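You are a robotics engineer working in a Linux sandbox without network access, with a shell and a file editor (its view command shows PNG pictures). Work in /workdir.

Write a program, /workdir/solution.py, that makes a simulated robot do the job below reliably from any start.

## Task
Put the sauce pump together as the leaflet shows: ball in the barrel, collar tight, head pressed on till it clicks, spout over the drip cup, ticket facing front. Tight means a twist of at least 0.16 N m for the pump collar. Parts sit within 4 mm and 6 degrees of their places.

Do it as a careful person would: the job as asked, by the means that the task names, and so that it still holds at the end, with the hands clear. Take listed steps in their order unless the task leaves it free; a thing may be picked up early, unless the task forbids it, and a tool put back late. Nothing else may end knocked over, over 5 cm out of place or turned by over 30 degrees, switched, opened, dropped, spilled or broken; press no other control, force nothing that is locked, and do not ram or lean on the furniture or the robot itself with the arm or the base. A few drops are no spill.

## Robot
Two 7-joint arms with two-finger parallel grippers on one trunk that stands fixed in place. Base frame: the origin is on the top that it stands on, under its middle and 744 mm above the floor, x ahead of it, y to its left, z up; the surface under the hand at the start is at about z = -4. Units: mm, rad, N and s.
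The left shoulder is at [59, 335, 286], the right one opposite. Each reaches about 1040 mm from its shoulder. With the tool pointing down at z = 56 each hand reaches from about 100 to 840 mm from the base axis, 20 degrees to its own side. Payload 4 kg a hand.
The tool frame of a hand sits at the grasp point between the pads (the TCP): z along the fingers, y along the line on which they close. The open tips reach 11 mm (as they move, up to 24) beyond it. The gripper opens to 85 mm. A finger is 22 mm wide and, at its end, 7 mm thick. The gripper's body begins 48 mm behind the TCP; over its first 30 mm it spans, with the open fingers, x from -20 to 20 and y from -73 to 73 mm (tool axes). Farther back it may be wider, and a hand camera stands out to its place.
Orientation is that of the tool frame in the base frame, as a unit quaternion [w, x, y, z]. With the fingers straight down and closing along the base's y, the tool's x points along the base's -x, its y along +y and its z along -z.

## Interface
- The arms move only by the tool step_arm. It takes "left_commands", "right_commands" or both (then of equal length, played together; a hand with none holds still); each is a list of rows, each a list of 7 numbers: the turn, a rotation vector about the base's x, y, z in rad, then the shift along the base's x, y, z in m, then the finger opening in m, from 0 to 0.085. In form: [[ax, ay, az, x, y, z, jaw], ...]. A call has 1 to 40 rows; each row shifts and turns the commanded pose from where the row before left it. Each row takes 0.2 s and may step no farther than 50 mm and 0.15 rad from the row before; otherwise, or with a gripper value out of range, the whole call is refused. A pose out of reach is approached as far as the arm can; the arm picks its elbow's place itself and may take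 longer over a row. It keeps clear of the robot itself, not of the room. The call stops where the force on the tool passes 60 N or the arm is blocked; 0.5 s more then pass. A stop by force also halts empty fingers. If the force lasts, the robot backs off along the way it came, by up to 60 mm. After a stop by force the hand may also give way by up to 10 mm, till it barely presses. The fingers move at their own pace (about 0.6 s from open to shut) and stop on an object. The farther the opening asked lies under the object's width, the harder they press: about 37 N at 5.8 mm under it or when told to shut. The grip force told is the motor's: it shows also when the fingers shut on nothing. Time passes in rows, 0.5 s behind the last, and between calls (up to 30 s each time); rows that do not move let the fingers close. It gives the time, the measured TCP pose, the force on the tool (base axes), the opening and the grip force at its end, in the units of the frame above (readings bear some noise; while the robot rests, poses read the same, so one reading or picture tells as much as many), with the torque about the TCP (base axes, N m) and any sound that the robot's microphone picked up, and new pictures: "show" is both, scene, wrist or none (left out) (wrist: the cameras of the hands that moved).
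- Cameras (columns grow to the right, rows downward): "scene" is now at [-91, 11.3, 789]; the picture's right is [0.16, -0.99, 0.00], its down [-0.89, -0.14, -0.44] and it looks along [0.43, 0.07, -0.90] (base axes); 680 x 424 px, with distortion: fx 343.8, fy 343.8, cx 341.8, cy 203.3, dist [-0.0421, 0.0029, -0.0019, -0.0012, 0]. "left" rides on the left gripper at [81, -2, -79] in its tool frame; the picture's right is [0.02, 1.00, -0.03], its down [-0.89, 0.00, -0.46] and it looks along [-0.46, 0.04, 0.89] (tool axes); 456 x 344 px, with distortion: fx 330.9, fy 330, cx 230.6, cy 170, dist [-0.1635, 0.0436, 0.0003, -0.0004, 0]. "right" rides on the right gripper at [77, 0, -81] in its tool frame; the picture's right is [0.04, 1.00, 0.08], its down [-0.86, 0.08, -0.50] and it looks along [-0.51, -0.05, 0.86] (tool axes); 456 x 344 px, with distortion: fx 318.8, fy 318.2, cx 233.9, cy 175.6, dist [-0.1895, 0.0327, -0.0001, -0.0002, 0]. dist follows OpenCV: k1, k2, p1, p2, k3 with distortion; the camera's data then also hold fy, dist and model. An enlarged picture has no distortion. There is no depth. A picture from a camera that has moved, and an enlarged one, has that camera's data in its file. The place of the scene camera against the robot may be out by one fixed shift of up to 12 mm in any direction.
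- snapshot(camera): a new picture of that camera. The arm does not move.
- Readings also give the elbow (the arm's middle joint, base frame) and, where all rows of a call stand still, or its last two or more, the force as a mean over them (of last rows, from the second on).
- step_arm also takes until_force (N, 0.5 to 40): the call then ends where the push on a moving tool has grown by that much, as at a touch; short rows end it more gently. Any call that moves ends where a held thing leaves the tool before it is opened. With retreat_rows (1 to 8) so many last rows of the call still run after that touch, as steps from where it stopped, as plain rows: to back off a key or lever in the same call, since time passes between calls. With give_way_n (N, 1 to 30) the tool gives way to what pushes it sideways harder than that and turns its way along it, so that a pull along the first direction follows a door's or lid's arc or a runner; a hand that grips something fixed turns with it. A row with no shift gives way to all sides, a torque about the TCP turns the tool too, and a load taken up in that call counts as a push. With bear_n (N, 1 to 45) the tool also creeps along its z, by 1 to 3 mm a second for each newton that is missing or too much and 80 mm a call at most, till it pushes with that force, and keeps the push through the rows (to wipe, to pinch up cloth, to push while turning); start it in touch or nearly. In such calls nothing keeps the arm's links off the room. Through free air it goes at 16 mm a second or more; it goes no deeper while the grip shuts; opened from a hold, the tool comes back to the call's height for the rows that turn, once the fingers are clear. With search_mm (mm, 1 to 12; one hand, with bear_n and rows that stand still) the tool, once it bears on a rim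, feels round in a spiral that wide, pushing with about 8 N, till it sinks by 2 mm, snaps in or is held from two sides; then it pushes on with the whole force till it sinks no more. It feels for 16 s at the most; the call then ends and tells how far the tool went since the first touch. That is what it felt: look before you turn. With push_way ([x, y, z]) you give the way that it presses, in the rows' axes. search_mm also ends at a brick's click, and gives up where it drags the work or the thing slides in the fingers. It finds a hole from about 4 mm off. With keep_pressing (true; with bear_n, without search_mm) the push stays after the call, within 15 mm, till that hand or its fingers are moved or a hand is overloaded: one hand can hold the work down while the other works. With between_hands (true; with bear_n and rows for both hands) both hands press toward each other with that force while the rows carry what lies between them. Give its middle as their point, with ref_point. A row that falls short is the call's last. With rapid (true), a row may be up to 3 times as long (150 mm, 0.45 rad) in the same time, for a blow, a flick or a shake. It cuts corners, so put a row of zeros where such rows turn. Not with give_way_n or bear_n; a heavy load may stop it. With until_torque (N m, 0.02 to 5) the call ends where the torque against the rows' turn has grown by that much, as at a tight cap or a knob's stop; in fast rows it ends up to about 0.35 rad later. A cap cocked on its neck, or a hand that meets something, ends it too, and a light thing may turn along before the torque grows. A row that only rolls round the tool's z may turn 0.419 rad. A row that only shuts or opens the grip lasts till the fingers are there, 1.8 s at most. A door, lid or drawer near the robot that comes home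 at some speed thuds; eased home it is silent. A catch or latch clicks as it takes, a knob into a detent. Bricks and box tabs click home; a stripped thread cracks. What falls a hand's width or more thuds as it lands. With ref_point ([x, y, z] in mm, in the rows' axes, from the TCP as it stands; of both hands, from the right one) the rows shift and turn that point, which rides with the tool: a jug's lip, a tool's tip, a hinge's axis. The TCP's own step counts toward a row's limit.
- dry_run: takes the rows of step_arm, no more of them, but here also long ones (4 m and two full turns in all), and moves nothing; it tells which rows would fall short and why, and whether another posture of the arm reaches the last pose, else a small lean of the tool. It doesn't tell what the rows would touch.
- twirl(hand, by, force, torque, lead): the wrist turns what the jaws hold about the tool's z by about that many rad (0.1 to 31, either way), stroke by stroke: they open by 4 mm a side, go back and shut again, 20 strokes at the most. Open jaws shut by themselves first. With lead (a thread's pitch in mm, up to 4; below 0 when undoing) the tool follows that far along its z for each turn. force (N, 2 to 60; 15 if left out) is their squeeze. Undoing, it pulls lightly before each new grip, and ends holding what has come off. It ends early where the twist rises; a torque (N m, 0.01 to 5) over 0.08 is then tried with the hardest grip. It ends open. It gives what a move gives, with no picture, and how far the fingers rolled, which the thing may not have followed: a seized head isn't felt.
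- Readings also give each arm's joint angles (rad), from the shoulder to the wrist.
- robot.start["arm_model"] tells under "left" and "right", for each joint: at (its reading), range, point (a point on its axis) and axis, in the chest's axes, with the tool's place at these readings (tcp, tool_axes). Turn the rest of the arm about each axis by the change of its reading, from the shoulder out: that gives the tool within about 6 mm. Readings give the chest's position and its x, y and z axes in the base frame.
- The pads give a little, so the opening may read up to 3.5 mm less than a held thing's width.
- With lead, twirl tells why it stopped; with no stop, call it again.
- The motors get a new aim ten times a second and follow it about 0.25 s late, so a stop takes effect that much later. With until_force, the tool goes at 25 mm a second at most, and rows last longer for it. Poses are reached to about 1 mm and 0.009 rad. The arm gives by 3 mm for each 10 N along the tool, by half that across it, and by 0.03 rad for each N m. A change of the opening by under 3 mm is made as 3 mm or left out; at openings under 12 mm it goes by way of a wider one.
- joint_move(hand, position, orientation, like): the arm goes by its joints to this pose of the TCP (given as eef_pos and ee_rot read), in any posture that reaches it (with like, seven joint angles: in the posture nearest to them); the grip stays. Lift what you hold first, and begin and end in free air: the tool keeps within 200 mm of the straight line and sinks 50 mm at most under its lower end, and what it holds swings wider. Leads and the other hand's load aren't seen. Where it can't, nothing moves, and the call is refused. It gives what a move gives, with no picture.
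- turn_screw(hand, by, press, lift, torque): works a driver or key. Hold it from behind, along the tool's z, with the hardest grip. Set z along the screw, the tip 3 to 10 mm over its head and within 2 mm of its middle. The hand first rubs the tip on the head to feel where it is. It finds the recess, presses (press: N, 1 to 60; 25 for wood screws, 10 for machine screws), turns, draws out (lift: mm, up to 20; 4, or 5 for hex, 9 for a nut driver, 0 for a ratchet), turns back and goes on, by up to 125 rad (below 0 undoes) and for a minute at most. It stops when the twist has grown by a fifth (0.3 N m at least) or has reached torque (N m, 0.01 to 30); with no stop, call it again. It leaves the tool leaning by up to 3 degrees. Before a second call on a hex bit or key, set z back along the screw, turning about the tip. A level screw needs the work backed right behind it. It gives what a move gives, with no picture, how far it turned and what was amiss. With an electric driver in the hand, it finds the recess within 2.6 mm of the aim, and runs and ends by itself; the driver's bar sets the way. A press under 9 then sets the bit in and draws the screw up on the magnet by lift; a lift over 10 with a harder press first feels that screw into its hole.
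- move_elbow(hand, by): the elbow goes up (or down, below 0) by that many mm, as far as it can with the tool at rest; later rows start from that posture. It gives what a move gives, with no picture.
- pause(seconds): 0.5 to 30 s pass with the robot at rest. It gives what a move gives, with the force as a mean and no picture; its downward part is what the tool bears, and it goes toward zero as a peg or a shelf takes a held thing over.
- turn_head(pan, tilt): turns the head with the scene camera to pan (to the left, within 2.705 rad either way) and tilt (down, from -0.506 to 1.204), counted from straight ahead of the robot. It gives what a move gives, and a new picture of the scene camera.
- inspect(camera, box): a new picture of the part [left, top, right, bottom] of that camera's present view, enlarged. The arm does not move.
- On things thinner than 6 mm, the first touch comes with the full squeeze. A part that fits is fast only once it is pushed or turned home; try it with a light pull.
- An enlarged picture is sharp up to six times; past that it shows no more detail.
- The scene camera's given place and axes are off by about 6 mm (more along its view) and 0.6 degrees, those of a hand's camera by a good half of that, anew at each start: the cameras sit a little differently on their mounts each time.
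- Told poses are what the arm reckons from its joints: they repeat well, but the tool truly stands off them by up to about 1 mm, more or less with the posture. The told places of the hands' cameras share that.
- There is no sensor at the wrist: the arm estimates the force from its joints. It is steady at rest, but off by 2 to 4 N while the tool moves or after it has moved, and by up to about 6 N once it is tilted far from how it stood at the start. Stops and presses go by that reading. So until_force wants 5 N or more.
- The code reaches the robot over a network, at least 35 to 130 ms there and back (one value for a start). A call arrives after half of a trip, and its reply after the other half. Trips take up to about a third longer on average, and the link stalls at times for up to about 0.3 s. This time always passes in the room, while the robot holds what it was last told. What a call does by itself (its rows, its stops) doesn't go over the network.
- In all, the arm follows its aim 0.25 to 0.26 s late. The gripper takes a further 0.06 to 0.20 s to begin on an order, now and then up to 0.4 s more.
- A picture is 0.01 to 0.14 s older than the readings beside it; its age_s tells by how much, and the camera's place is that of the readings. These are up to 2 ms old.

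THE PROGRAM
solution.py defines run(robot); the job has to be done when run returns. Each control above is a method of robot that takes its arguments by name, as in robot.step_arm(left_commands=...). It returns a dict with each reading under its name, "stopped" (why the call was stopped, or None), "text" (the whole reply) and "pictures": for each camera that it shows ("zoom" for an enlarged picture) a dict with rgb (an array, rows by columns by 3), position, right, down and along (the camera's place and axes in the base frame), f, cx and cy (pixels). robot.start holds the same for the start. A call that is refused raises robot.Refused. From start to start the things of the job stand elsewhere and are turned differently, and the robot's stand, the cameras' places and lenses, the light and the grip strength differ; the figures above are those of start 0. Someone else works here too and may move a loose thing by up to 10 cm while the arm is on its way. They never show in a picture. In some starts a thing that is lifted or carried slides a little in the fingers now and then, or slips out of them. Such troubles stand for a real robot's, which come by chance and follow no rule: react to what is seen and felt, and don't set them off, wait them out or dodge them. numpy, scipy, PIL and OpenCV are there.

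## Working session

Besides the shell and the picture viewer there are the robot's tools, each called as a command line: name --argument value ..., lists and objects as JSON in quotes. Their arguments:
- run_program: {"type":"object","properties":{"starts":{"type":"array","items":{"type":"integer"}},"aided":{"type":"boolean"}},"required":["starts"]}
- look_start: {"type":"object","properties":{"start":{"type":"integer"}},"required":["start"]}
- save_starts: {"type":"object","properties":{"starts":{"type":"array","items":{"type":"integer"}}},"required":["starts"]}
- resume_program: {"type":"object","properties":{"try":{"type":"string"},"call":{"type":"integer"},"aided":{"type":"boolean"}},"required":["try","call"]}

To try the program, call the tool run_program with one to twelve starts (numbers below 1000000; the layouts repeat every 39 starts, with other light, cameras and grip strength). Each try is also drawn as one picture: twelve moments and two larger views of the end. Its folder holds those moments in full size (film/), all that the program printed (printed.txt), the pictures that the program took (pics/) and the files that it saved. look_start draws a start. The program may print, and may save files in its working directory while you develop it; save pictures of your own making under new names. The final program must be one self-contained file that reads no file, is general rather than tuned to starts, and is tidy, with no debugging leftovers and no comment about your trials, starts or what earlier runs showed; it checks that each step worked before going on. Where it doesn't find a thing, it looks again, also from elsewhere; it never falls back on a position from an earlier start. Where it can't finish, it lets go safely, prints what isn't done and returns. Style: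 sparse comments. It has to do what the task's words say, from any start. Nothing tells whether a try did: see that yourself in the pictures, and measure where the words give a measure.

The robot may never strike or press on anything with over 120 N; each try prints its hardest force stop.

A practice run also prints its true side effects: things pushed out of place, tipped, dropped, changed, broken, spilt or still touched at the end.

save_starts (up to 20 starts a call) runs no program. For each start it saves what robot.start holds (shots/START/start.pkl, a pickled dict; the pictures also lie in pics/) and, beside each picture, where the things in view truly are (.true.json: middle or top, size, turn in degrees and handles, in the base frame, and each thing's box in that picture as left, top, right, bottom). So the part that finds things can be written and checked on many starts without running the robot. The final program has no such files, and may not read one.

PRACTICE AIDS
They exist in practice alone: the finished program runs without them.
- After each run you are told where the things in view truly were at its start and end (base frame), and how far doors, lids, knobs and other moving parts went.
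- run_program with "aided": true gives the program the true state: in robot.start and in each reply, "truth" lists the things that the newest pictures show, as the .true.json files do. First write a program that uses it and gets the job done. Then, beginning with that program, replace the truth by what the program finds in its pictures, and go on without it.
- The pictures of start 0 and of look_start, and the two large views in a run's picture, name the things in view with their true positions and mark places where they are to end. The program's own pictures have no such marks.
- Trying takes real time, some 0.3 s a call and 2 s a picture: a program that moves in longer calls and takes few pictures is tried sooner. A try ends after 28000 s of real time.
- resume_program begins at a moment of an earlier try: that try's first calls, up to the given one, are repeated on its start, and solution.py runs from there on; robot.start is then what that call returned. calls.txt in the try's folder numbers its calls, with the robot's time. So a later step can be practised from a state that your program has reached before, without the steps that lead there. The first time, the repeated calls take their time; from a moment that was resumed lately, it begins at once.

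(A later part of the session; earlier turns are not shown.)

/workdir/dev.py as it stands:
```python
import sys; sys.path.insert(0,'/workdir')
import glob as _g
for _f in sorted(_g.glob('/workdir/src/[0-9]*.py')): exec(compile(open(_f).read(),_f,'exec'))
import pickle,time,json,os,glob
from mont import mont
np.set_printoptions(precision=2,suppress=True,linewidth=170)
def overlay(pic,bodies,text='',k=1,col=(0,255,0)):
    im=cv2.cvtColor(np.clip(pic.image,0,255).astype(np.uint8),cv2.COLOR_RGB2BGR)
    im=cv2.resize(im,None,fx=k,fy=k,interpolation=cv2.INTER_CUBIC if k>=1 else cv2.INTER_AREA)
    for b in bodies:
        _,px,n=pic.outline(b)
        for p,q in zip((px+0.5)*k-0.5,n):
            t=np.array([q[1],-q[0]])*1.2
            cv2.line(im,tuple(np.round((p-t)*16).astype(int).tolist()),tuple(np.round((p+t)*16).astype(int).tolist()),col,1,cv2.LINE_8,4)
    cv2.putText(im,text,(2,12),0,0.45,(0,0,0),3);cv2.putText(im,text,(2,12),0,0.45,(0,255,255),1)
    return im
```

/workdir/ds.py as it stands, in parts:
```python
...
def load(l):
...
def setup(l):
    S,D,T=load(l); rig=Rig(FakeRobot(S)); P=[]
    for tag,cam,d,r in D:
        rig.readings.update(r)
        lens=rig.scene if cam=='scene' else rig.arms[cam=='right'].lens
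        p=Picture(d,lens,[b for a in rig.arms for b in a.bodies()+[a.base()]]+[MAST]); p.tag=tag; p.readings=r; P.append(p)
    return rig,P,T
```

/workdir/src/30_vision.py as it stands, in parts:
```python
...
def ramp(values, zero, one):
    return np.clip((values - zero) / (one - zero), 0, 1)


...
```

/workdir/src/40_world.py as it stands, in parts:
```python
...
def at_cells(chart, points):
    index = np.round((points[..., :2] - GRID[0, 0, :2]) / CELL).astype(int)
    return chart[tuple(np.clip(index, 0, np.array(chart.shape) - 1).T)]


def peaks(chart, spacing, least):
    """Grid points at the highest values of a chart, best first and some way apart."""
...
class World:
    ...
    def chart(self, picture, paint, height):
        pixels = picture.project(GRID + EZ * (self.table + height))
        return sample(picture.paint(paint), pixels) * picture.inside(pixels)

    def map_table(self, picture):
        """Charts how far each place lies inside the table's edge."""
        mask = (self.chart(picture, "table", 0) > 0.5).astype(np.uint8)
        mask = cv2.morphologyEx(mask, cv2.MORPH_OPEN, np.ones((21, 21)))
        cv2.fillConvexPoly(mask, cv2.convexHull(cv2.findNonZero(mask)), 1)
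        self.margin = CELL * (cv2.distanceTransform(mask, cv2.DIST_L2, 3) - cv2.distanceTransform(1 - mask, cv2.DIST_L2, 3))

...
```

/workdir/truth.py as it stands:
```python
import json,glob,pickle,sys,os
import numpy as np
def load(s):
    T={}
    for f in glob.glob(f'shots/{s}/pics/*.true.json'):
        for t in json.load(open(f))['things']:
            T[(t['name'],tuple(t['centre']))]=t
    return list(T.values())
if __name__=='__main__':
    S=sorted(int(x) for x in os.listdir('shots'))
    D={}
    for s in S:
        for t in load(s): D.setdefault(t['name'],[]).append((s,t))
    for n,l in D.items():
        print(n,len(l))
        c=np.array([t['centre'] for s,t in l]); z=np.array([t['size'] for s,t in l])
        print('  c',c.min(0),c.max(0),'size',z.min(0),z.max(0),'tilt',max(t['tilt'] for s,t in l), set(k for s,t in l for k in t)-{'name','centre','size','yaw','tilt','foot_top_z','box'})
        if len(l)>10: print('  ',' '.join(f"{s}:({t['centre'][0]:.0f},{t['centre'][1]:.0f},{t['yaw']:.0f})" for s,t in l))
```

```bash
cd /workdir && cat src/30_vision.py
```

```text
# ---------------------------------------------------------------- pictures and model fitting

class Lens:
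    """One of the robot's cameras, with the correction found for its told pose."""

    def __init__(self, name, data):
        self.name, self.data, self.fix = name, data, HERE
        self.slack = 1.5 if name == "scene" else 0.3
        self.size = np.array(data["rgb"].shape[1::-1])

    def pixels(self, at, points):
        """Pixels of points in the plain, distorted picture taken from the pose at."""
        local = apply(inverse(at), points)
        flat = local[:, :2] / np.maximum(local[:, 2:], 1.0)
        flat *= np.minimum(1, 1.4 / np.maximum(norm(flat), 1e-6))[:, None]
        data, square = self.data, np.sum(flat ** 2, 1, keepdims=True)
        k1, k2 = data.get("dist", (0, 0))[:2]
        bent = flat * (1 + k1 * square + k2 * square ** 2)
        return bent * (data["f"], data.get("fy", data["f"])) + (data["cx"], data["cy"])

    def covers(self, at, points, border=4):
        pixels = self.pixels(at, points)
        return np.all((pixels > border) & (pixels < self.size - border), 1)


def told_pose(data):
    axes = np.column_stack([data["right"], data["down"], data["along"]])
    return pose(data["position"], Rotation.from_matrix(axes).as_matrix())


def stitched(overview, tiles):
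    """Lays sharp tiles over an overview from the same viewpoint, in the overview's colours."""
    gain = np.median([tile["f"] for tile in tiles]) / overview["f"]
    image = cv2.resize(overview["rgb"], None, fx=gain, fy=gain, interpolation=cv2.INTER_CUBIC)
    whole = dict(overview, rgb=image, **{key: overview[key] * gain for key in ("f", "cx", "cy")})
    for tile in tiles:
        scale = whole["f"] / tile["f"]
        corner = np.array([whole[key] - scale * tile[key] for key in ("cx", "cy")])
        low = np.maximum(corner + 2, 0).astype(int)
        high = np.minimum(corner + scale * np.array(tile["rgb"].shape[1::-1]) - 1, image.shape[1::-1]).astype(int)
        warp = np.c_[scale * np.eye(2), corner - low + (scale - 1) / 2]
        sharp = cv2.warpAffine(tile["rgb"], warp, (high - low).tolist(), flags=cv2.INTER_CUBIC)
        patch = image[low[1]:high[1], low[0]:high[0]]
        wanted, present = (cv2.blur(part.astype(np.float32), (121, 121)) + 1 for part in (patch, sharp))
        patch[:] = np.clip(sharp * wanted / present + 0.5, 0, 255)
    return whole


def sample(image, pixels):
    flat = pixels.reshape(len(pixels), -1, 2).astype(np.float32)
    values = cv2.remap(image, flat, None, cv2.INTER_LINEAR, borderMode=cv2.BORDER_REPLICATE)
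    return values.reshape(pixels.shape[:-1] + image.shape[2:])


def edge_field(image, blur, floor=2.0):
    """Edge direction as a doubled-angle vector whose length tends to 1 on clear edges."""
    smooth = cv2.GaussianBlur(image, (0, 0), 0.8)
    gx, gy = (cv2.Sobel(smooth, cv2.CV_32F, dx, 1 - dx, scale=1 / 8) for dx in (1, 0))
    mean = np.full((1, 3), 1 / 3, np.float32)
    xx, xy, yy = (cv2.GaussianBlur(cv2.transform(g, mean), (0, 0), blur)
                  for g in (gx * gx, gx * gy, gy * gy))
    return np.dstack([xx - yy, 2 * xy]) / (xx + yy + floor ** 2 / max(blur, 1))[..., None]


def doubled(normals):
    return np.c_[normals[:, 0] ** 2 - normals[:, 1] ** 2, 2 * normals[:, 0] * normals[:, 1]]


def ramp(values, zero, one):
    return np.clip((values - zero) / (one - zero), 0, 1)


def paint_rules(image):
    """For each paint, a function that maps how well each pixel matches it.

    Colours are taken relative to the blue table and to the grey things in the same picture.
    """
    red, green, blue = cv2.split(np.log(cv2.GaussianBlur(image, (0, 0), 0.8) + 8))
    warm, tint, light = red - blue, green - (red + blue) / 2, (red + green + blue) / 3

    def typical(values, where, otherwise):
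        values = values[::4, ::4][where[::4, ::4]]
        return float(np.median(values)) if len(values) > 50 else otherwise

    table = warm < -0.2
    light -= typical(light, table, light.mean())
    grey = (np.abs(warm - 0.07) < 0.15) & (np.abs(tint) < 0.09) & (light > 0)
    warm -= typical(warm, grey, 0.05)
    tint -= typical(tint, grey, 0.0)
    cool, slope = warm / typical(warm, table, -0.45), tint / np.maximum(warm, 0.1)
    busy = cv2.GaussianBlur(np.abs(light - cv2.GaussianBlur(light, (0, 0), 2)), (0, 0), 2)
    return {
        "table": lambda: ramp(cool, 0.5, 0.7) * ramp(cool, 2.0, 1.6) * ramp(light, -1.1, -0.7),
        "white": lambda: ramp(np.abs(cool), 0.4, 0.2) * ramp(tint, 0.08, 0.04) * ramp(light, -0.5, 0),
        "paper": lambda: ramp(np.abs(cool), 0.4, 0.2),
        "steel": lambda: ramp(np.abs(cool - 0.1), 0.55, 0.3) * ramp(tint, 0.08, 0.04) * ramp(light, -1.2, -0.7),
        "black": lambda: ramp(light, -0.15, -0.6) * ramp(warm, 0.4, 0.2),
        "blue": lambda: ramp(cool, 1.2, 1.8),
        "green": lambda: ramp(np.abs(cool - 0.45), 0.42, 0.25) * ramp(tint, 0.03, 0.07),
        "brown": lambda: ramp(warm, 0.2, 0.4) * ramp(np.abs(slope - 0.12), 0.22, 0.15),
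        "yellow": lambda: ramp(warm, 0.15, 0.35) * ramp(slope, 0.22, 0.3),
        "red": lambda: ramp(warm, 0.25, 0.5) * ramp(slope, -0.03, -0.1),
        "chrome": lambda: ramp(np.abs(cool), 0.9, 0.5) * ramp(busy, 0.01, 0.04) * ramp(light, -1, -0.6),
        "wire": lambda: ramp(np.abs(cool), 0.9, 0.5) * ramp(busy, 0.02, 0.06) * ramp(light, -1, -0.6),
    }


class Picture:
    """An enlarged, distortion-free picture and the bodies known to be in the way."""

    def __init__(self, data, lens, robot=(), subjects=None):
        self.image = data["rgb"].astype(np.float32)
        self.size = np.array(self.image.shape[1::-1])
        self.f, self.told_centre = data["f"], np.array([data["cx"], data["cy"]]) - 0.5
        self.centre, self.slack = self.told_centre, lens.slack
        self.told, self.lens = told_pose(data), lens
        self.robot, self.screens = list(robot), list(robot)
        self.subjects, self._maps = subjects, {}

    @property
    def at(self):
        return self.told @ self.lens.fix

    @property
    def eye(self):
        return self.at[:3, 3]

    def project(self, points):
        local = apply(inverse(self.at), points)
        return local[..., :2] / np.maximum(local[..., 2:], 1.0) * self.f + self.centre

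    def rays(self, pixels):
        flat = (np.asarray(pixels) - self.centre) / self.f
        return unit(np.concatenate([flat, np.ones_like(flat[..., :1])], -1)) @ self.at[:3, :3].T

    def on_level(self, pixels, z):
        ways = self.rays(pixels)
        return self.eye + ways * (z - self.eye[2]) / np.minimum(ways[..., 2:], -0.05)

    def inside(self, pixels, border=3):
        return np.all((pixels > border) & (pixels < self.size - 1 - border), -1)

    def density(self, point):
        """Pixels per mm at a point."""
        return self.f / max(apply(inverse(self.at), point)[2], 1.0)

    def field(self, blur):
        blur = 2 ** (round(2 * np.log2(max(blur, 0.7))) / 2)
        if blur not in self._maps:
            self._maps[blur] = edge_field(self.image, blur)
        return self._maps[blur]

    @cached_property
    def rules(self):
        return paint_rules(self.image)

    def paint(self, name):
        if name not in self._maps:
            self._maps[name] = self.rules[name]()
        return self._maps[name]

    def shows(self, body):
        return self.subjects is None or body.name in self.subjects

    def others(self, body):
        return [b for b in self.screens if b.name != body.name]

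    def outline(self, body):
        """Visible edge points of a body, with their pixels and normals in the picture."""
        points, ways = body.edges(self.eye)
        pixels = self.project(points)
        along = self.project(points + 0.1 * ways) - pixels
        keep = self.inside(pixels) & (norm(along) > 0.02 * self.density(body.middle))
        keep[keep] = in_sight(points[keep], self.eye, [body] + self.others(body))
        return points[keep], pixels[keep], unit(along[keep])[:, ::-1] * (1, -1)

    def patches(self, body):
        """Pixels at which a body should show, and its paints there."""
        corners = self.project(body.corners)
        low, high = np.maximum(corners.min(0), 0), np.minimum(corners.max(0), self.size - 1)
        pixels = low + np.stack(np.meshgrid(*[np.linspace(0.02, 0.98, 22)] * 2), -1).reshape(-1, 2) * (high - low)
        ways = self.rays(pixels)
        hits = body.hits(self.eye, ways)
        keep = self.inside(pixels, 0) & (hits.min(0) < ray_lengths(self.others(body), self.eye, ways))
        return pixels[keep], np.array([s.paint for s in body.solids])[hits.argmin(0)[keep]]

    def best_shift(self, body, span, blur, coloured=False):
        """The picture shift within span mm that matches the body best, and its score."""
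        _, pixels, normals = self.outline(body)
        if len(pixels) < 12:
            return np.zeros(2), 0.0
        density, skip = self.density(body.middle), len(pixels) // 150 + 1
        step = max(blur * density, 1.0)
        run = np.arange(-int(span * density / step), int(span * density / step) + 1) * step
        shifts = np.stack(np.meshgrid(run, run), -1).reshape(-1, 2)
        found = sample(self.field(0.7 * step), pixels[::skip, None] + shifts)
        scores = np.einsum("psk,pk->s", found, doubled(normals[::skip])) / len(found)
        if coloured:
            pixels, paints = self.patches(body)
            matches = [sample(self.paint(paint), pixels[paints == paint][::2, None] + shifts)
                       for paint in self.rules if paint in paints]
            scores *= np.vstack(matches).mean(0) if matches else 0
        return shifts[scores.argmax()], scores.max()

    def blank(self, image, body, grow=0):
        """Zeroes the pixels of an image that a body covers."""
        for solid in body.solids:
            points = body.point(apply(solid.at, solid.skin(40)))
            points = points[apply(inverse(self.at), points)[:, 2] > 40]
            if len(points):
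                hull = cv2.convexHull(self.project(points).astype(np.int32))
                cv2.fillConvexPoly(image, hull, 0)
                cv2.polylines(image, [hull], True, 0, 1 + 2 * grow)

    def share_seen(self, body):
        points = body.edges(self.eye)[0]
        return len(self.outline(body)[0]) / max(in_sight(points, self.eye, [body]).sum(), 1)

    def score(self, body, blur=0.6, coloured=False):
        return self.best_shift(body, 0, blur, coloured)[1]

    def edge_offsets(self, pixels, normals, width):
        """Distance along each normal to the likeliest edge within about width pixels."""
        half = int(np.ceil(2 * width)) + 4
        run = np.arange(-half, half + 1)
        along = normals[:, ::-1] * (1, -1)
        spots = (pixels[:, None, None] + run[:, None, None] * normals[:, None, None]
                 + np.array([-2.0, -1, 0, 1, 2])[:, None] * along[:, None, None])
        profile = sample(self.image, spots).mean(2)
        slope = 2 * (profile[:, 3:-1] - profile[:, 1:-3]) + profile[:, 4:] - profile[:, :-4]
        slope = norm(slope) / (8 * np.sqrt(3))
        before, peak, after, run = slope[:, :-2], slope[:, 1:-1], slope[:, 2:], run[3:-3]
        strength = peak ** 2 / (peak ** 2 + 2.5 ** 2)
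        merit = strength * peak ** 0.3 * np.exp(-0.5 * (run / width) ** 2)
        merit *= (peak >= before) & (peak > after)
        best = np.arange(len(pixels)), merit.argmax(1)
        curve = np.maximum(2 * peak[best] - before[best] - after[best], 1e-6)
        offsets = run[best[1]] + np.clip(0.5 * (after[best] - before[best]) / curve, -0.5, 0.5)
        return offsets, strength[best] * (merit[best] > 0)

    def leverage(self, points, pixels, normals):
        """Pixels moved along the normals for each mm that the points move."""
        depth = apply(inverse(self.at), points)[:, 2:]
        sideways = np.sum((pixels - self.centre) * normals, 1, keepdims=True)
        return np.c_[self.f * normals, -sideways] / depth @ self.at[:3, :3].T



class Estimate:
    """A body being fitted. Shift and twist tell how far it may be off along and about the frame's axes."""

    def __init__(self, body, shift, twist, size=0.004, frame=None):
        self.prior = self.body = body
        self.frame = pose(body.origin) if frame is None else frame
        self.spread = np.r_[np.ones(3) * shift, np.ones(3) * twist, size] + 1e-5

    def set(self, values):
        change = self.frame @ pose(values[:3], turn(values[3:6])) @ inverse(self.frame)
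        self.body = self.prior.moved(change @ self.prior.at, self.prior.scale * (1 + values[6]))

    def columns(self, points, leverage):
        axes, pivot = self.frame[:3, :3], apply(self.body.at @ inverse(self.prior.at), self.frame[:3, 3])
        growth = np.sum(leverage * (points - self.body.origin), 1)
        return np.c_[leverage @ axes, np.cross(points - pivot, leverage) @ axes, growth]


def fit(pictures, estimates, span=4.0, width=1.5, finest=0.3, lenses=()):
    """Moves the estimates, and corrects the given lenses, till outlines lie on the pictures' edges.

    Outlines are first shifted as a whole by up to span mm; single edges are sought within width mm.
    """
    spreads = ([e.spread for e in estimates] + [np.repeat([6, 0.01], 3)] * len(lenses)
               + [np.full(2, p.slack) for p in pictures])
    ends = np.cumsum([len(spread) for spread in spreads])
    slots = {id(thing): slice(end - len(spread), end)
             for thing, spread, end in zip([*estimates, *lenses, *pictures], spreads, ends)}
    stiffness, values = np.concatenate(spreads) ** -2.0, np.zeros(ends[-1])
    for lens in lenses:
        values[slots[id(lens)]] = np.r_[lens.fix[:3, 3], rotvec_of(lens.fix[:3, :3])]
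    for span, width in zip((span, span / 3, 0, 0, 0, 0), np.geomspace(width, finest, 6)):
        rows, offsets, weights = [np.zeros((0, len(values)))], [[]], [[]]
        fitted = [e.body for e in estimates]
        for picture in pictures:
            picture.screens = [b for b in picture.screens if b.name not in [f.name for f in fitted]] + fitted
        for picture, estimate in itertools.product(pictures, estimates):
            points, pixels, normals = picture.outline(estimate.body)
            if len(points) < 12 or not picture.shows(estimate.body):
                continue
            density = picture.density(estimate.body.middle)
            shift, score = picture.best_shift(estimate.body, span, width / 2) if span else (np.zeros(2), 1)
            offset, strength = picture.edge_offsets(pixels + shift, normals, max(width * density, 1.0))
            leverage, row = picture.leverage(points, pixels, normals), np.zeros((len(points), len(values)))
            row[:, slots[id(estimate)]] = estimate.columns(points, leverage)
            row[:, slots[id(picture)]] = normals * picture.density(fitted[0].middle)
            if picture.lens in lenses:
                moment, axes = np.cross(points - picture.eye, leverage), picture.at[:3, :3]
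                row[:, slots[id(picture.lens)]] = -np.c_[leverage @ axes, moment @ axes]
            noise = np.hypot(0.4, 0.15 * density)
            rows.append(row / noise)
            offsets.append((offset + normals @ shift) / noise)
            weights.append(strength * min(1, 60 / len(points)) * np.clip(3 * score - 0.5, 0, 1))
        rows, offsets, weights = np.vstack(rows), np.concatenate(offsets), np.concatenate(weights)
        step = np.zeros(len(values))
        for softness in np.array((20, 8, 3, 1.5, 1) if span else (1.5, 1, 1)) * 3.5 * width:
            trust = weights / (1 + ((offsets - rows @ step) / softness) ** 2)
            step = np.linalg.solve(rows.T @ (rows * trust[:, None]) + np.diag(stiffness),
                                   rows.T @ (trust * offsets) - stiffness * values)
        values += step
        for estimate in estimates:
            estimate.set(values[slots[id(estimate)]])
        for lens in lenses:
            lens.fix = pose(values[slots[id(lens)]][:3], turn(values[slots[id(lens)]][3:]))
        for picture in pictures:
            picture.centre = picture.told_centre + values[slots[id(picture)]] * picture.density(fitted[0].middle)
    return [e.body for e in estimates]
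```

```bash
cd /workdir && cat src/40_world.py src/50_robot.py p_survey.py t6.py t7.py
```

```text
# ---------------------------------------------------------------- what stands on the table

CELL = 2.0
GRID = np.stack(np.meshgrid(np.arange(-160, 1000, CELL), np.arange(-800, 900, CELL), [0.0], indexing="ij"), -1)[:, :, 0]


def at_cells(chart, points):
    index = np.round((points[..., :2] - GRID[0, 0, :2]) / CELL).astype(int)
    return chart[tuple(np.clip(index, 0, np.array(chart.shape) - 1).T)]


def peaks(chart, spacing, least):
    """Grid points at the highest values of a chart, best first and some way apart."""
    skip = max(int(spacing / CELL / 5), 1)
    values, points = chart[::skip, ::skip].ravel(), GRID[::skip, ::skip].reshape(-1, 3)
    order = np.argsort(-values)[:np.sum(values > least)]
    points = points[order]
    while len(points):
        yield points[0]
        points = points[np.abs(points - points[0]).max(1) > spacing]


class World:
    def __init__(self):
        self.table, self.scale, self.bodies = -5.0, 1.0, {}
        self.margin = None

    def __getitem__(self, name):
        return self.bodies[name]

    def put(self, body):
        self.bodies[body.name] = body

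    def without(self, *names):
        return [body for body in self.bodies.values() if body.name not in names]

    def chart(self, picture, paint, height):
        pixels = picture.project(GRID + EZ * (self.table + height))
        return sample(picture.paint(paint), pixels) * picture.inside(pixels)

    def map_table(self, picture):
        """Charts how far each place lies inside the table's edge."""
        mask = (self.chart(picture, "table", 0) > 0.5).astype(np.uint8)
        mask = cv2.morphologyEx(mask, cv2.MORPH_OPEN, np.ones((21, 21)))
        cv2.fillConvexPoly(mask, cv2.convexHull(cv2.findNonZero(mask)), 1)
        self.margin = CELL * (cv2.distanceTransform(mask, cv2.DIST_L2, 3) - cv2.distanceTransform(1 - mask, cv2.DIST_L2, 3))

    def silhouette(self, picture, votes, name, shape, yaws, give):
        """The upright box that covers the most votes in the picture, and the share that vote for it."""
        sums, corners = np.cumsum(cv2.blur(votes, (5, 5)), 1), Body(name, shape(1)).corners
        heat = cv2.blur(cv2.blur(votes[::4, ::4], (40, 40)), (20, 20))
        seed = picture.on_level(4.0 * np.array(cv2.minMaxLoc(heat)[3]), self.table + 100) - 100 * EZ
        run = np.linspace(0.01, 0.99, 50)[:, None, None]

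        def placed(values):
            sizes = 1 + np.sin(values[3:]) * (0.1, give)
            return upright(seed + 60 * np.r_[values[:2], 0], values[2] / 2), *sizes

        def covered(values):
            at, scale, stretch = placed(values)
            pixels = picture.project(apply(at, corners * scale * (1, 1, stretch)))
            hull = cv2.convexHull(pixels.astype(np.float32))[:, 0]
            sides = np.roll(hull, -1, 0) - hull
            return sample(sums, hull + run * sides).mean(0) @ sides[:, 1], cv2.contourArea(hull)

        def climb(start):
            options = dict(initial_simplex=start + 0.6 * np.eye(6, 5), xatol=0.02, fatol=50)
            return minimize(lambda values: -covered(values)[0], start, method="Nelder-Mead", options=options)

        best = climb(min((climb(np.array([0, 0, 2 * yaw, 0, 0])) for yaw in yaws), key=lambda r: r.fun).x).x
        at, scale, stretch = placed(best)
        return Body(name, shape(stretch), at, scale), np.divide(*covered(best))

    def find_obstacles(self, picture):
        """Finds the cartons and the leaflet."""
        paper, brown, table = (picture.paint(paint) for paint in ("paper", "brown", "table"))
        shown, over_table = np.pad(np.ones_like(paper)[4:-4, 4:-4], 4), np.zeros_like(paper)
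        for body in picture.robot + [self["stand"]]:
            picture.blank(shown, body, 4)
        rim = picture.project(GRID[np.abs(self.margin - 4) < 2] + EZ * self.table)
        cv2.fillConvexPoly(over_table, cv2.convexHull(rim.astype(np.int32)), 1)
        votes = shown * (paper * over_table - table - brown)
        votes[int(picture.project(self["stand"].point((-120, 0, 0)))[1]):] = 0
        self.put(self.silhouette(picture, votes, "leaflet", leaflet_shape, self["stand"].yaw + np.r_[-0.2, 0.2], 0)[0])
        picture.blank(shown, self["leaflet"])
        votes = brown - shown * (paper + table)
        for number in range(3):
            carton, share = self.silhouette(picture, votes, f"carton {number}", carton_shape, np.arange(6) * PI / 6, 0.18)
            picture.blank(votes, carton, 8)
            if share > 0.2:
                self.put(carton)

    def overlaps(self, body, others):
        points = body.skin(max(body.reach / 6, 4))
        points += unit(body.middle - points) * min(0.25 * body.reach, 12)
        return any(np.mean(other.distance(points[points[:, 2] > self.table + 7]) < 0) > 0.1 for other in others
                   if norm(other.middle - body.middle) < other.reach + body.reach)

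    def matches(self, picture, name, turns=(0 * EZ,), floor=2.0, near=None):
        """Likely places of a thing in a picture, as (score, body), best first."""
        looks, model = LOOKS[name], Body(name, SHAPES[name], scale=self.scale)
        picture.screens = picture.robot + self.without(name)
        guesses = []
        for lying in turns:
            body = model.moved(pose(R=turn(lying)))
            anchor = body.point(looks.anchor)
            height = anchor[2] - body.corners[:, 2].min() + floor
            symmetry = looks.symmetry if abs(body.axis[2]) > 0.99 else 1
            arc = 2 * PI * norm((body.corners - anchor)[:, :2]).max() / (2.2 * looks.step)
            yaws = np.linspace(0, 2 * PI / symmetry, int(arc / symmetry), endpoint=False) if symmetry else [0]
            if name == "stand":
                yaws = yaws[np.abs(wrap(yaws)) < 1.4]
            chart = self.chart(picture, looks.paint, height) * (self.margin > -10)
            chart = cv2.GaussianBlur(chart, (0, 0), 0.6 * looks.radius / CELL)
            if near is not None:
                chart *= norm((GRID - near[0])[..., :2]) < near[1]
            spots = np.array(list(itertools.islice(peaks(chart, looks.span, 0.2), 400))).reshape(-1, 3)
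            spots = spots + EZ * (self.table + height)
            spots = spots[in_sight(spots, picture.eye, picture.screens, 25)][:max(300 // len(yaws), 4)]
            for spot in spots:
                tries = [body.moved(upright(spot, yaw) @ shifted(body.at, -anchor)) for yaw in yaws]
                found = [(*picture.best_shift(b, looks.span, looks.step, True), b) for b in tries]
                shift, score, best = max(found, key=lambda entry: entry[1])
                way = picture.on_level(picture.project(spot) + shift, spot[2]) - spot
                guesses.append((score, best.moved(shifted(best.at, way))))
        results = []
        for _, body in sorted(guesses, key=lambda entry: -entry[0])[:6]:
            estimate = Estimate(body, (20, 20, 2), (0, 0, 0.2), 0.015)
            body, = fit([picture], [estimate], 2 * looks.step, 1.3 * looks.step, looks.step / 4)
            picture.centre = picture.told_centre
            if not self.overlaps(body, picture.others(body)):
                score = picture.score(body, looks.step / 2, True) * min(1, picture.share_seen(body) / 0.7) ** 0.5
                results.append((score, body))
        return sorted(results, key=lambda entry: -entry[0])


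# ---------------------------------------------------------------- the robot

class Trouble(Exception):
    """A step did not go as planned."""


class Arm:
    def __init__(self, rig, side):
        self.rig, self.side, self.sign = rig, side, 1 if side == "left" else -1
        self.lens = Lens(side, rig.readings["pictures"][side])
        self.mount = inverse(self.at) @ told_pose(self.lens.data)
        self.shoulder = np.array([60.0, 330.0 * self.sign, 286.0])
        self.aim, self.samples, self.jaw = self.at, 1, 85.0

    def reading(self, name):
        return np.array(self.rig.readings[f"{self.side}_{name}"])

    @property
    def at(self):
        rotation = Rotation.from_quat(np.roll(self.reading("ee_rot"), -1))
        return pose(self.reading("eef_pos"), rotation.as_matrix())

    @property
    def opening(self):
        return float(self.reading("opening"))

    def bodies(self):
        wrist, elbow = self.shoulder + self.wrist(self.at), self.reading("elbow")
        links = [rod(self.shoulder, elbow, 54), rod(elbow, wrist, 48)]
        return [hand_model(self.side + " hand", self.opening, self.at), Body(self.side + " arm", links)]

    def base(self):
        solids = [Block("robot", both(49), both(49), (-10, 6)), Round("robot", (6, 340), 49)]
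        return Body(self.side + " base", solids, on(*self.shoulder[:2]))

    def wrist(self, T):
        return T[:3, 3] - WRIST_TO_TCP * T[:3, 2] - self.shoulder

    def posture(self, T):
        """The wrist's azimuth, radius and height, the hand's roll from outward, and its tilt."""
        wrist, tilt = self.wrist(T), swing(-EZ, T[:3, 2])
        roll = wrap(heading(turn(-tilt) @ T[:3, 0]) - heading(wrist))
        return np.array([heading(wrist), norm(wrist[:2]), wrist[2], roll, *tilt[:2]])

    def pose_of(self, posture):
        azimuth, radius, height, roll, *tilt = posture
        R = turn([*tilt, 0]) @ turn(EZ * (azimuth + roll)) @ DOWN
        return pose(self.shoulder + radius * level(azimuth) + height * EZ + WRIST_TO_TCP * R[:, 2], R)

    def present_posture(self):
        posture, roll = self.posture(self.aim), -self.sign * self.reading("joint angles")[6]
        posture[3] = roll + wrap(posture[3] - roll)
        return posture

    def reaches(self, T):
        return 252 < norm(self.wrist(T)) < 722

    def rows(self, poses, stride, twist=0.14):
        rows = []
        for a, b in zip([self.aim] + list(poses), poses):
            rotation, shift = rotvec_of(b[:3, :3] @ a[:3, :3].T), b[:3, 3] - a[:3, 3]
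            count = int(max(norm(shift) / stride, norm(rotation) / twist)) + 1
            rows += [np.r_[rotation / count, shift / count / 1000, self.jaw / 1000].tolist()] * count
        return rows

    def can_follow(self, poses):
        rows = self.rows(poses, 1e3, 1.5)
        return "every row is in reach" in self.rig.call("dry_run", **{self.side + "_commands": rows})["text"]

    def follow(self, poses, stride=48.0, rest=0, **options):
        """Moves through the poses and keeps track of the commanded pose."""
        rows = self.rows(poses, stride) + [[0.0] * 6 + [self.jaw / 1000]] * rest
        start, goal = self.aim, poses[-1] if len(poses) else self.aim
        for first in range(0, len(rows), 40):
            reply = self.rig.call("step_arm", **{self.side + "_commands": rows[first:first + 40]}, **options)
            if reply["stopped"]:
                break
        miss = self.at[:3, 3] - goal[:3, 3]
        if "row's line" in (reply["stopped"] or ""):
            way = unit(goal[:3, 3] - start[:3, 3])
            self.aim = shifted(goal, way * (miss @ way))
        elif reply["stopped"] or "bear_n" in options or norm(miss) > 3:
            self.aim, self.samples = self.at, 1
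        elif len(poses) and not options:
            self.samples = min(self.samples + 1, 8)
            self.aim = shifted(goal, miss / self.samples)
        else:
            self.aim = goal
        return reply


class Rig:
    """The robot with its latest readings, arms and cameras."""

    def __init__(self, robot):
        self.robot, self.readings = robot, dict(robot.start)
        self.arms = [Arm(self, "left"), Arm(self, "right")]
        self.scene = Lens("scene", robot.start["pictures"]["scene"])
        self.head = told_pose(self.scene.data)

    def call(self, name, **arguments):
        try:
            reply = getattr(self.robot, name)(**arguments)
        except self.robot.Refused as refusal:
            raise Trouble(f"{name} was refused: {refusal}") from refusal
        self.readings.update(reply)
        return reply

    def turn_head(self, pan, tilt):
        self.head = told_pose(self.call("turn_head", pan=pan, tilt=tilt)["pictures"]["scene"])

    def viewpoint(self, lens):
        told = [arm.at @ arm.mount for arm in self.arms if arm.lens is lens] or [self.head]
        return told[0] @ lens.fix

    def enlarge(self, lens, low, high):
        box = np.r_[np.maximum(low, 0), np.minimum(high, lens.size)].tolist()
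        return self.call("inspect", camera=lens.name, box=box)["pictures"]["zoom"]

    def mosaic(self, lens, low, high, columns, rows):
        """One picture of a box, put together from enlarged tiles."""
        size = (high - low) / (columns, rows)
        tiles = [self.enlarge(lens, low + size * cell - 2, low + size * cell + size + 2)
                 for cell in itertools.product(range(columns), range(rows))]
        return stitched(self.enlarge(lens, low, high), tiles)


import pickle,time
def run(robot):
    np.set_printoptions(precision=2,suppress=True,linewidth=170)
    rig=Rig(robot); D=[]
    def rec(tag,lens,data): D.append((tag,lens.name,data,{k:v for k,v in rig.readings.items() if k not in('pictures','text','arm_model')}))
    def go(arm,goal):
        a=arm.present_posture(); b=arm.posture(goal)
        n=int(max(abs(b[3]+b[0]-a[3]-a[0])/0.13+norm(b[4:]-a[4:])/0.2,norm(goal[:3,3]-arm.aim[:3,3])/40))+1
        r=arm.follow([arm.pose_of(a+(b-a)*u) for u in np.linspace(0,1,n+1)[1:]],rest=1)
        print(arm.side,r['t'],r['stopped'],norm(arm.at[:3,3]-goal[:3,3]).round(1),arm.reading('joint angles'),arm.reading('elbow'),file=open('o.txt','a'))
    def park(arm):
        p=np.array([230,600*arm.sign,350.]); out=unit((p-(350,0,0))*(1,1,0))
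        go(arm,pose(p,turn(np.cross(EZ,out)*0.52)@turn(EZ*heading(out))@DOWN))
    for arm in rig.arms: arm.follow([shifted(arm.aim,EZ*max(350-arm.aim[2,3],1))])
    for arm in sorted(rig.arms,key=lambda a:-abs(a.aim[1,3])): park(arm)
    rig.turn_head(0.0,1.02)
    pts=np.array([(x,y,z) for x,z in((-90,0),(780,280)) for y in(-680,680)],float)
    px=rig.scene.pixels(rig.head,pts); low,high=np.maximum(px.min(0),0),np.minimum(px.max(0),rig.scene.size)
    t=time.time(); rec('survey',rig.scene,rig.mosaic(rig.scene,low,high,3,4)); print(time.time()-t,low,high,file=open('o.txt','a'))
    for arm in rig.arms:
        rec('park',arm.lens,rig.enlarge(arm.lens,np.zeros(2),arm.lens.size))
        for x,y,yaw in((330,170,0.0),(280,60,-1.9)):
            go(arm,pose((x,y*arm.sign,330),turn(EZ*yaw*arm.sign)@DOWN))
            rec('hand',arm.lens,rig.mosaic(arm.lens,np.zeros(2),arm.lens.size*1.0,2,2))
        for s in(1,-1):
            px=arm.lens.pixels(arm.mount,np.array([(x,s*y,z) for x in(-16,16) for y in(36,56) for z in(-32,16)],float))
            rec('pad',arm.lens,rig.enlarge(arm.lens,px.min(0),px.max(0)))
        park(arm)
    pickle.dump((robot.start,D),open('data.pkl','wb'))
from ds import *
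ORDER=['leaflet','carton 1','carton 2','carton 3','stand','pot','lid','board','barrel','collar','head','cup','ticket','rest','plunger','spring','ball']
for l in map(int,sys.argv[1:]):
    rig,P,T=setup(l); p=P[0]; W=World(); W.map_table(p); TB={n:tbody(n,t,T) for n,t in T.items()}; o=[]
    for n in ORDER:
        t0=time.time(); R=W.matches(p,n); dt=time.time()-t0
        if not R: o.append(f'{n[:4]} -'); continue
        s,b=R[0]; s2=max([r[0] for r in R if norm(r[1].middle-b.middle)>25],default=0)
        e=min([norm((t.middle-b.middle)[:2]) for k,t in TB.items() if t and k[:5]==n[:5]],default=0)
        o.append(f'{n[:4]} {s*100:.0f}/{s2*100:.0f}'+(f'!{e:.0f}' if e>25 else '')+(f'({dt:.0f}s)' if dt>2.5 else ''))
        if s>0.3:
            W.put(b)
            if n=='stand': W.scale=b.scale
    print(l,' '.join(o),flush=True)
    p.screens=p.robot+W.without(); cv2.imwrite(f'v/s{l}.png',overlay(p,W.without()))
from ds import *
ims=[]
for l in map(int,sys.argv[1:]):
    rig,P,T=setup(l); p=P[0]; W=World(); t0=time.time()
    B=[b for b in (tbody(n,t,T) for n,t in T.items() if n in('pot','lid','board','cup','collar','head','barrel')) if b]
    fit([p],[Estimate(b,0.5,0.005) for b in B],span=22,width=4,lenses=[p.lens]); W.table=T['pot']['foot_top_z'][0]
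    t0=time.time(); W.map_table(p)
    s,b=W.matches(p,'stand')[0]; W.put(b); t1=time.time(); W.find_obstacles(p); o=f'{l} stand {s:.2f} {b.scale:.3f}/{B[0].scale:.3f} {t1-t0:.1f}s {time.time()-t1:.1f}s '
    for b in W.without('stand'):
        c=fit([p],[Estimate(b,(20,20,1),(0,0,0.1),0.03)],5,5,1)[0]
        for n,t in T.items():
            if n[:6]==b.name[:6] and norm(b.middle-t['centre'])<120:
                o+=f'|{n[0]}{n[-1]} '+' '.join('%.0f,%.0f,%.0f'%(norm((x.middle-t['centre'])[:2]),np.degrees(wrap(x.yaw-np.radians(t['yaw']+90),PI)),x.corners[:,2].max()-t['foot_top_z'][1]) for x in(b,c))
    print(o,flush=True); p.screens=p.robot
    im=cv2.resize(p.image[...,::-1].astype(np.uint8),None,fx=.24,fy=.24,interpolation=cv2.INTER_AREA)
    for b in W.without():
        for q in p.outline(b)[1]*.24: cv2.circle(im,(int(q[0]),int(q[1])),0,(0,255,0))
    ims.append(im[:200])
mont(ims,'v/a.png',4)
```

View /workdir/v/s6.png

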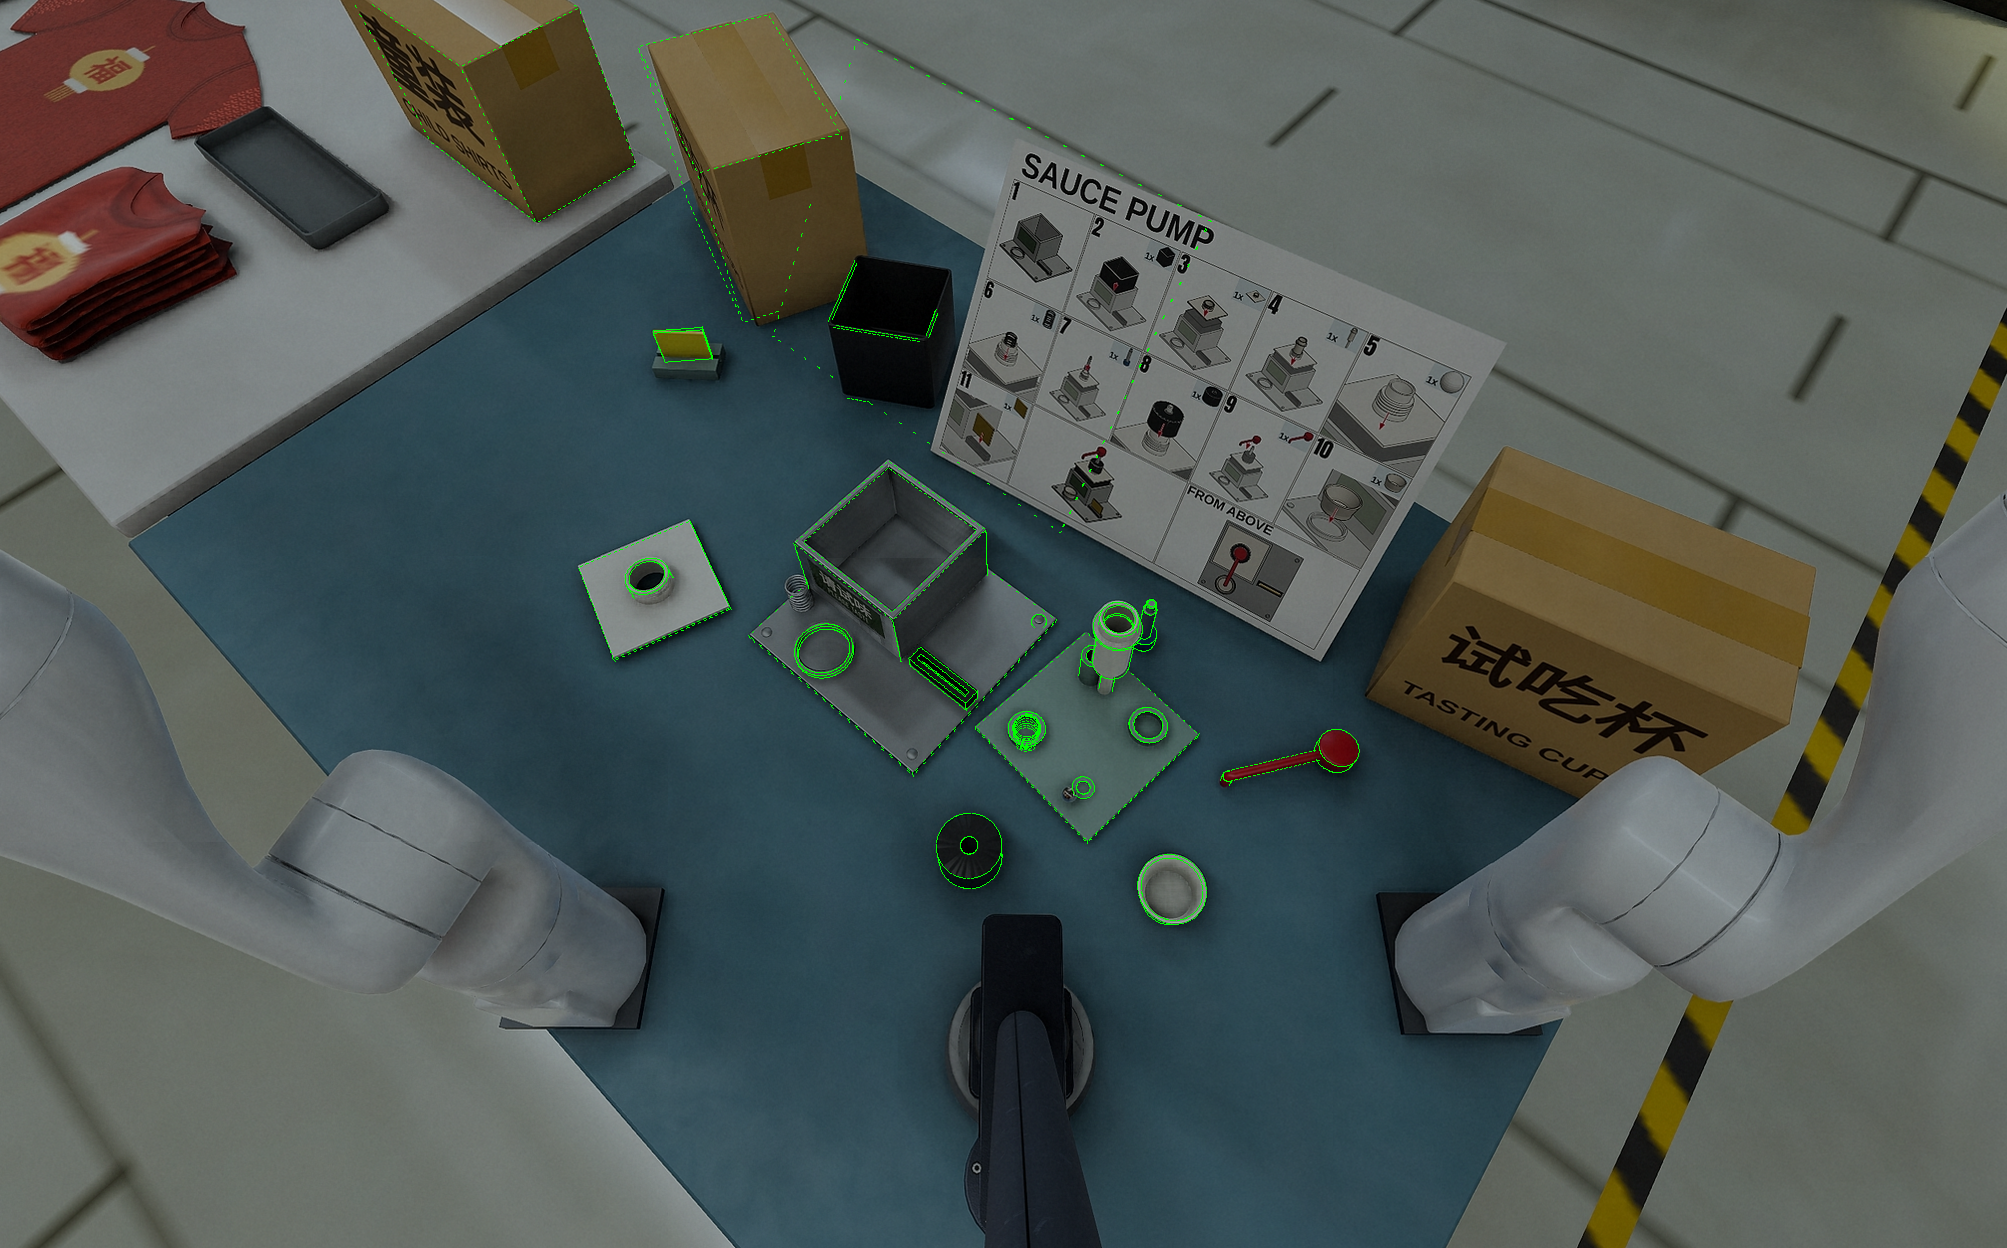

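```bash
cd /workdir && cat > t8.py <<'E'
from ds import *
for l in range(20):
    S,D,T=load(l)
    print(l,' '.join(f"{n[:3]}({T[n]['centre'][0]:.0f},{T[n]['centre'][1]:.0f})" for n in ('pot','lid','barrel','ball','spring','plunger','collar','head','cup','ticket','leaflet','cartonL','cartonR') if n in T))
E
python3 t8.py
```

```text
0 pot(421,352) lid(225,323) bar(436,-41) bal(370,-92) spr(150,214) plu(396,-234) col(106,84) hea(284,-221) cup(205,-68) tic(314,524) lea(600,99) car(714,575) car(571,-336)
1 pot(314,216) lid(114,125) bar(425,-206) bal(353,-202) spr(180,-37) plu(474,-156) col(132,-93) hea(356,-362) cup(168,-321) tic(304,388) lea(524,98) car(574,461) car(624,-438)
2 pot(347,99) lid(131,195) bar(427,-222) spr(115,-72) plu(411,-380) col(91,-220) hea(269,-406) cup(176,-322) tic(368,256) lea(575,-99) car(549,-517)
3 pot(406,344) lid(218,387) bar(325,-117) bal(227,-144) spr(93,121) plu(239,-13) col(92,-126) hea(82,-233) cup(145,-30) tic(335,524) lea(502,40) car(569,585) car(538,-338)
4 pot(377,2) lid(99,-113) bar(405,-392) bal(344,-379) spr(490,-194) plu(291,-535) col(204,-321) hea(421,-572) cup(236,-466) tic(384,211) lea(627,-127) car(641,324) car(693,-583)
5 pot(415,289) lid(104,170) bar(460,-193) bal(380,-206) spr(485,-88) plu(307,-70) col(104,-197) hea(243,-384) cup(220,-20) tic(357,409) lea(627,24) car(672,-385)
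6 pot(669,129) lid(389,341) bar(289,-74) bal(191,-40) spr(374,200) plu(340,-112) col(143,40) hea(218,-224) cup(113,-117) tic(670,355) lea(517,-143) car(858,279) car(291,-434)
7 pot(370,361) lid(128,463) bar(400,-43) bal(305,-82) spr(424,-230) plu(270,120) col(126,7) hea(234,-227) cup(183,-154) tic(338,517) lea(598,109) car(610,624) car(607,-302)
8 pot(403,215) lid(219,4) bar(481,-325) bal(415,-420) spr(297,-474) plu(100,-434) col(326,-371) hea(457,-499) cup(190,-318) tic(224,160) lea(649,-126) car(562,316) car(647,-573)
9 pot(366,277) lid(142,156) bar(419,-107) bal(341,-199) spr(381,-108) plu(174,16) col(175,-143) hea(340,-325) cup(222,-214) tic(319,478) lea(584,34) car(628,-346)
10 pot(433,541) lid(278,335) bar(439,-48) bal(359,-85) spr(152,9) plu(319,125) col(358,178) hea(363,-236) cup(153,-135) tic(145,477) lea(597,102) car(577,628) car(650,-282)
11 pot(431,174) lid(168,182) bar(473,-285) bal(344,-314) spr(164,-114) plu(373,-154) col(120,-202) hea(397,-466) cup(247,-281) tic(318,216) lea(589,-32) car(671,365) car(582,-530)
12 pot(507,253) lid(231,349) bar(435,-119) bal(356,-189) spr(359,4) plu(56,-148) col(144,-70) hea(297,-280) cup(271,-198) tic(381,429) lea(635,-54) car(653,519) car(621,-409)
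13 pot(373,257) lid(512,371) bar(407,-122) bal(341,-158) spr(145,173) plu(384,54) col(112,-81) hea(257,-263) cup(225,-179) tic(215,346) lea(622,18) car(698,478) car(561,-398)
14 pot(471,461) lid(327,324) bar(411,-74) bal(368,-147) spr(495,11) plu(460,-214) col(169,29) hea(293,-290) cup(196,-164) tic(209,407) lea(645,145) car(622,588) car(622,-347)
15 pot(413,356) lid(352,169) bar(375,-229) bal(300,-269) spr(361,-158) plu(295,-317) col(162,-102) hea(328,-425) cup(169,-283) tic(220,306) lea(539,56) car(604,454) car(561,-451)
16 pot(305,122) lid(-11,137) bar(376,-289) bal(272,-385) spr(92,-159) plu(286,-133) col(154,-375) hea(251,-462) cup(155,-274) tic(243,287) lea(559,-15) car(619,352) car(498,-541)
17 pot(325,196) lid(163,176) bar(415,-187) bal(355,-253) spr(347,81) plu(556,-283) col(192,-109) hea(363,-377) cup(178,-195) tic(267,358) lea(630,3) car(630,438) car(606,-468)
18 pot(335,325) lid(389,497) bar(414,-76) bal(306,-155) spr(104,149) plu(331,20) col(199,-150) hea(375,-233) cup(105,-11) tic(114,415) lea(559,94) car(510,622) car(636,-294)
19 pot(356,499) lid(205,279) bar(426,-112) bal(347,-133) spr(355,-18) plu(401,-21) col(144,-192) hea(209,-293) cup(243,-65) tic(185,445) lea(524,216) car(586,-330)
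```

```bash
cd /workdir && cat > t8.py <<'E'
from ds import *
for l in range(20):
    rig,P,T=setup(l); p=P[0]; W=World(); W.map_table(p)
    c=cv2.GaussianBlur(W.chart(p,'steel',30)*(W.margin>-10),(0,0),21)
    t=cv2.blur(cv2.blur(W.chart(p,'table',0),(131,131)),(131,131))
    w=ramp(c,0.6,0.9)*t
    print(l,[(int(s[0]),int(s[1]),round(float(at_cells(w,s)),2)) for s in itertools.islice(peaks(w,50,0.1),4)],np.round(T['leaflet']['centre'][:2]))
E
python3 t8.py
```

```text
0 [(150, 500, 0.48), (120, 440, 0.43), (100, 380, 0.34), (340, 130, 0.33)] [600.  99.]
1 [(120, 450, 0.5), (120, -470, 0.46), (90, 390, 0.43), (140, 510, 0.42)] [524.  98.]
2 [(120, -470, 0.51), (120, 460, 0.47), (130, -530, 0.45), (90, -410, 0.44)] [575. -99.]
3 [(140, 410, 0.47), (140, 510, 0.46), (270, 130, 0.41), (80, 380, 0.38)] [502.  40.]
4 [(160, -490, 0.49), (120, -430, 0.41), (140, -550, 0.4), (240, -800, 0.39)] [ 627. -127.]
5 [(150, 460, 0.52), (130, -450, 0.46), (160, 520, 0.45), (120, 400, 0.42)] [627.  24.]
6 [(340, 100, 0.43), (400, 110, 0.41), (340, 40, 0.3), (440, -180, 0.26)] [ 517. -143.]
7 [(130, 470, 0.55), (140, 530, 0.53), (100, 410, 0.45), (340, 170, 0.37)] [598. 109.]
8 [(150, -480, 0.49), (120, -420, 0.45), (380, -130, 0.42), (590, 0, 0.37)] [ 649. -126.]
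9 [(120, 450, 0.55), (130, 510, 0.51), (90, 390, 0.44), (110, -450, 0.38)] [584.  34.]
10 [(130, 440, 0.54), (160, 500, 0.51), (100, 380, 0.42), (110, -430, 0.32)] [597. 102.]
11 [(100, -460, 0.51), (120, -520, 0.47), (70, -400, 0.43), (100, 470, 0.4)] [589. -32.]
12 [(120, 480, 0.46), (110, 540, 0.41), (100, -440, 0.41), (370, 70, 0.39)] [635. -54.]
13 [(160, 490, 0.49), (120, 430, 0.46), (110, -430, 0.4), (100, 490, 0.39)] [622.  18.]
14 [(140, 460, 0.51), (100, 400, 0.46), (120, 520, 0.42), (370, 90, 0.42)] [645. 145.]
15 [(120, -440, 0.5), (110, 470, 0.48), (150, -500, 0.42), (90, 410, 0.42)] [539.  56.]
16 [(120, -480, 0.49), (110, -540, 0.45), (120, 440, 0.45), (100, -420, 0.44)] [559. -15.]
17 [(110, -470, 0.5), (110, 440, 0.46), (140, -530, 0.45), (80, -410, 0.42)] [630.   3.]
18 [(100, 440, 0.54), (120, 500, 0.52), (70, 380, 0.44), (270, 110, 0.41)] [559.  94.]
19 [(100, 470, 0.5), (100, 530, 0.49), (260, 110, 0.43), (80, 410, 0.41)] [524. 216.]
```

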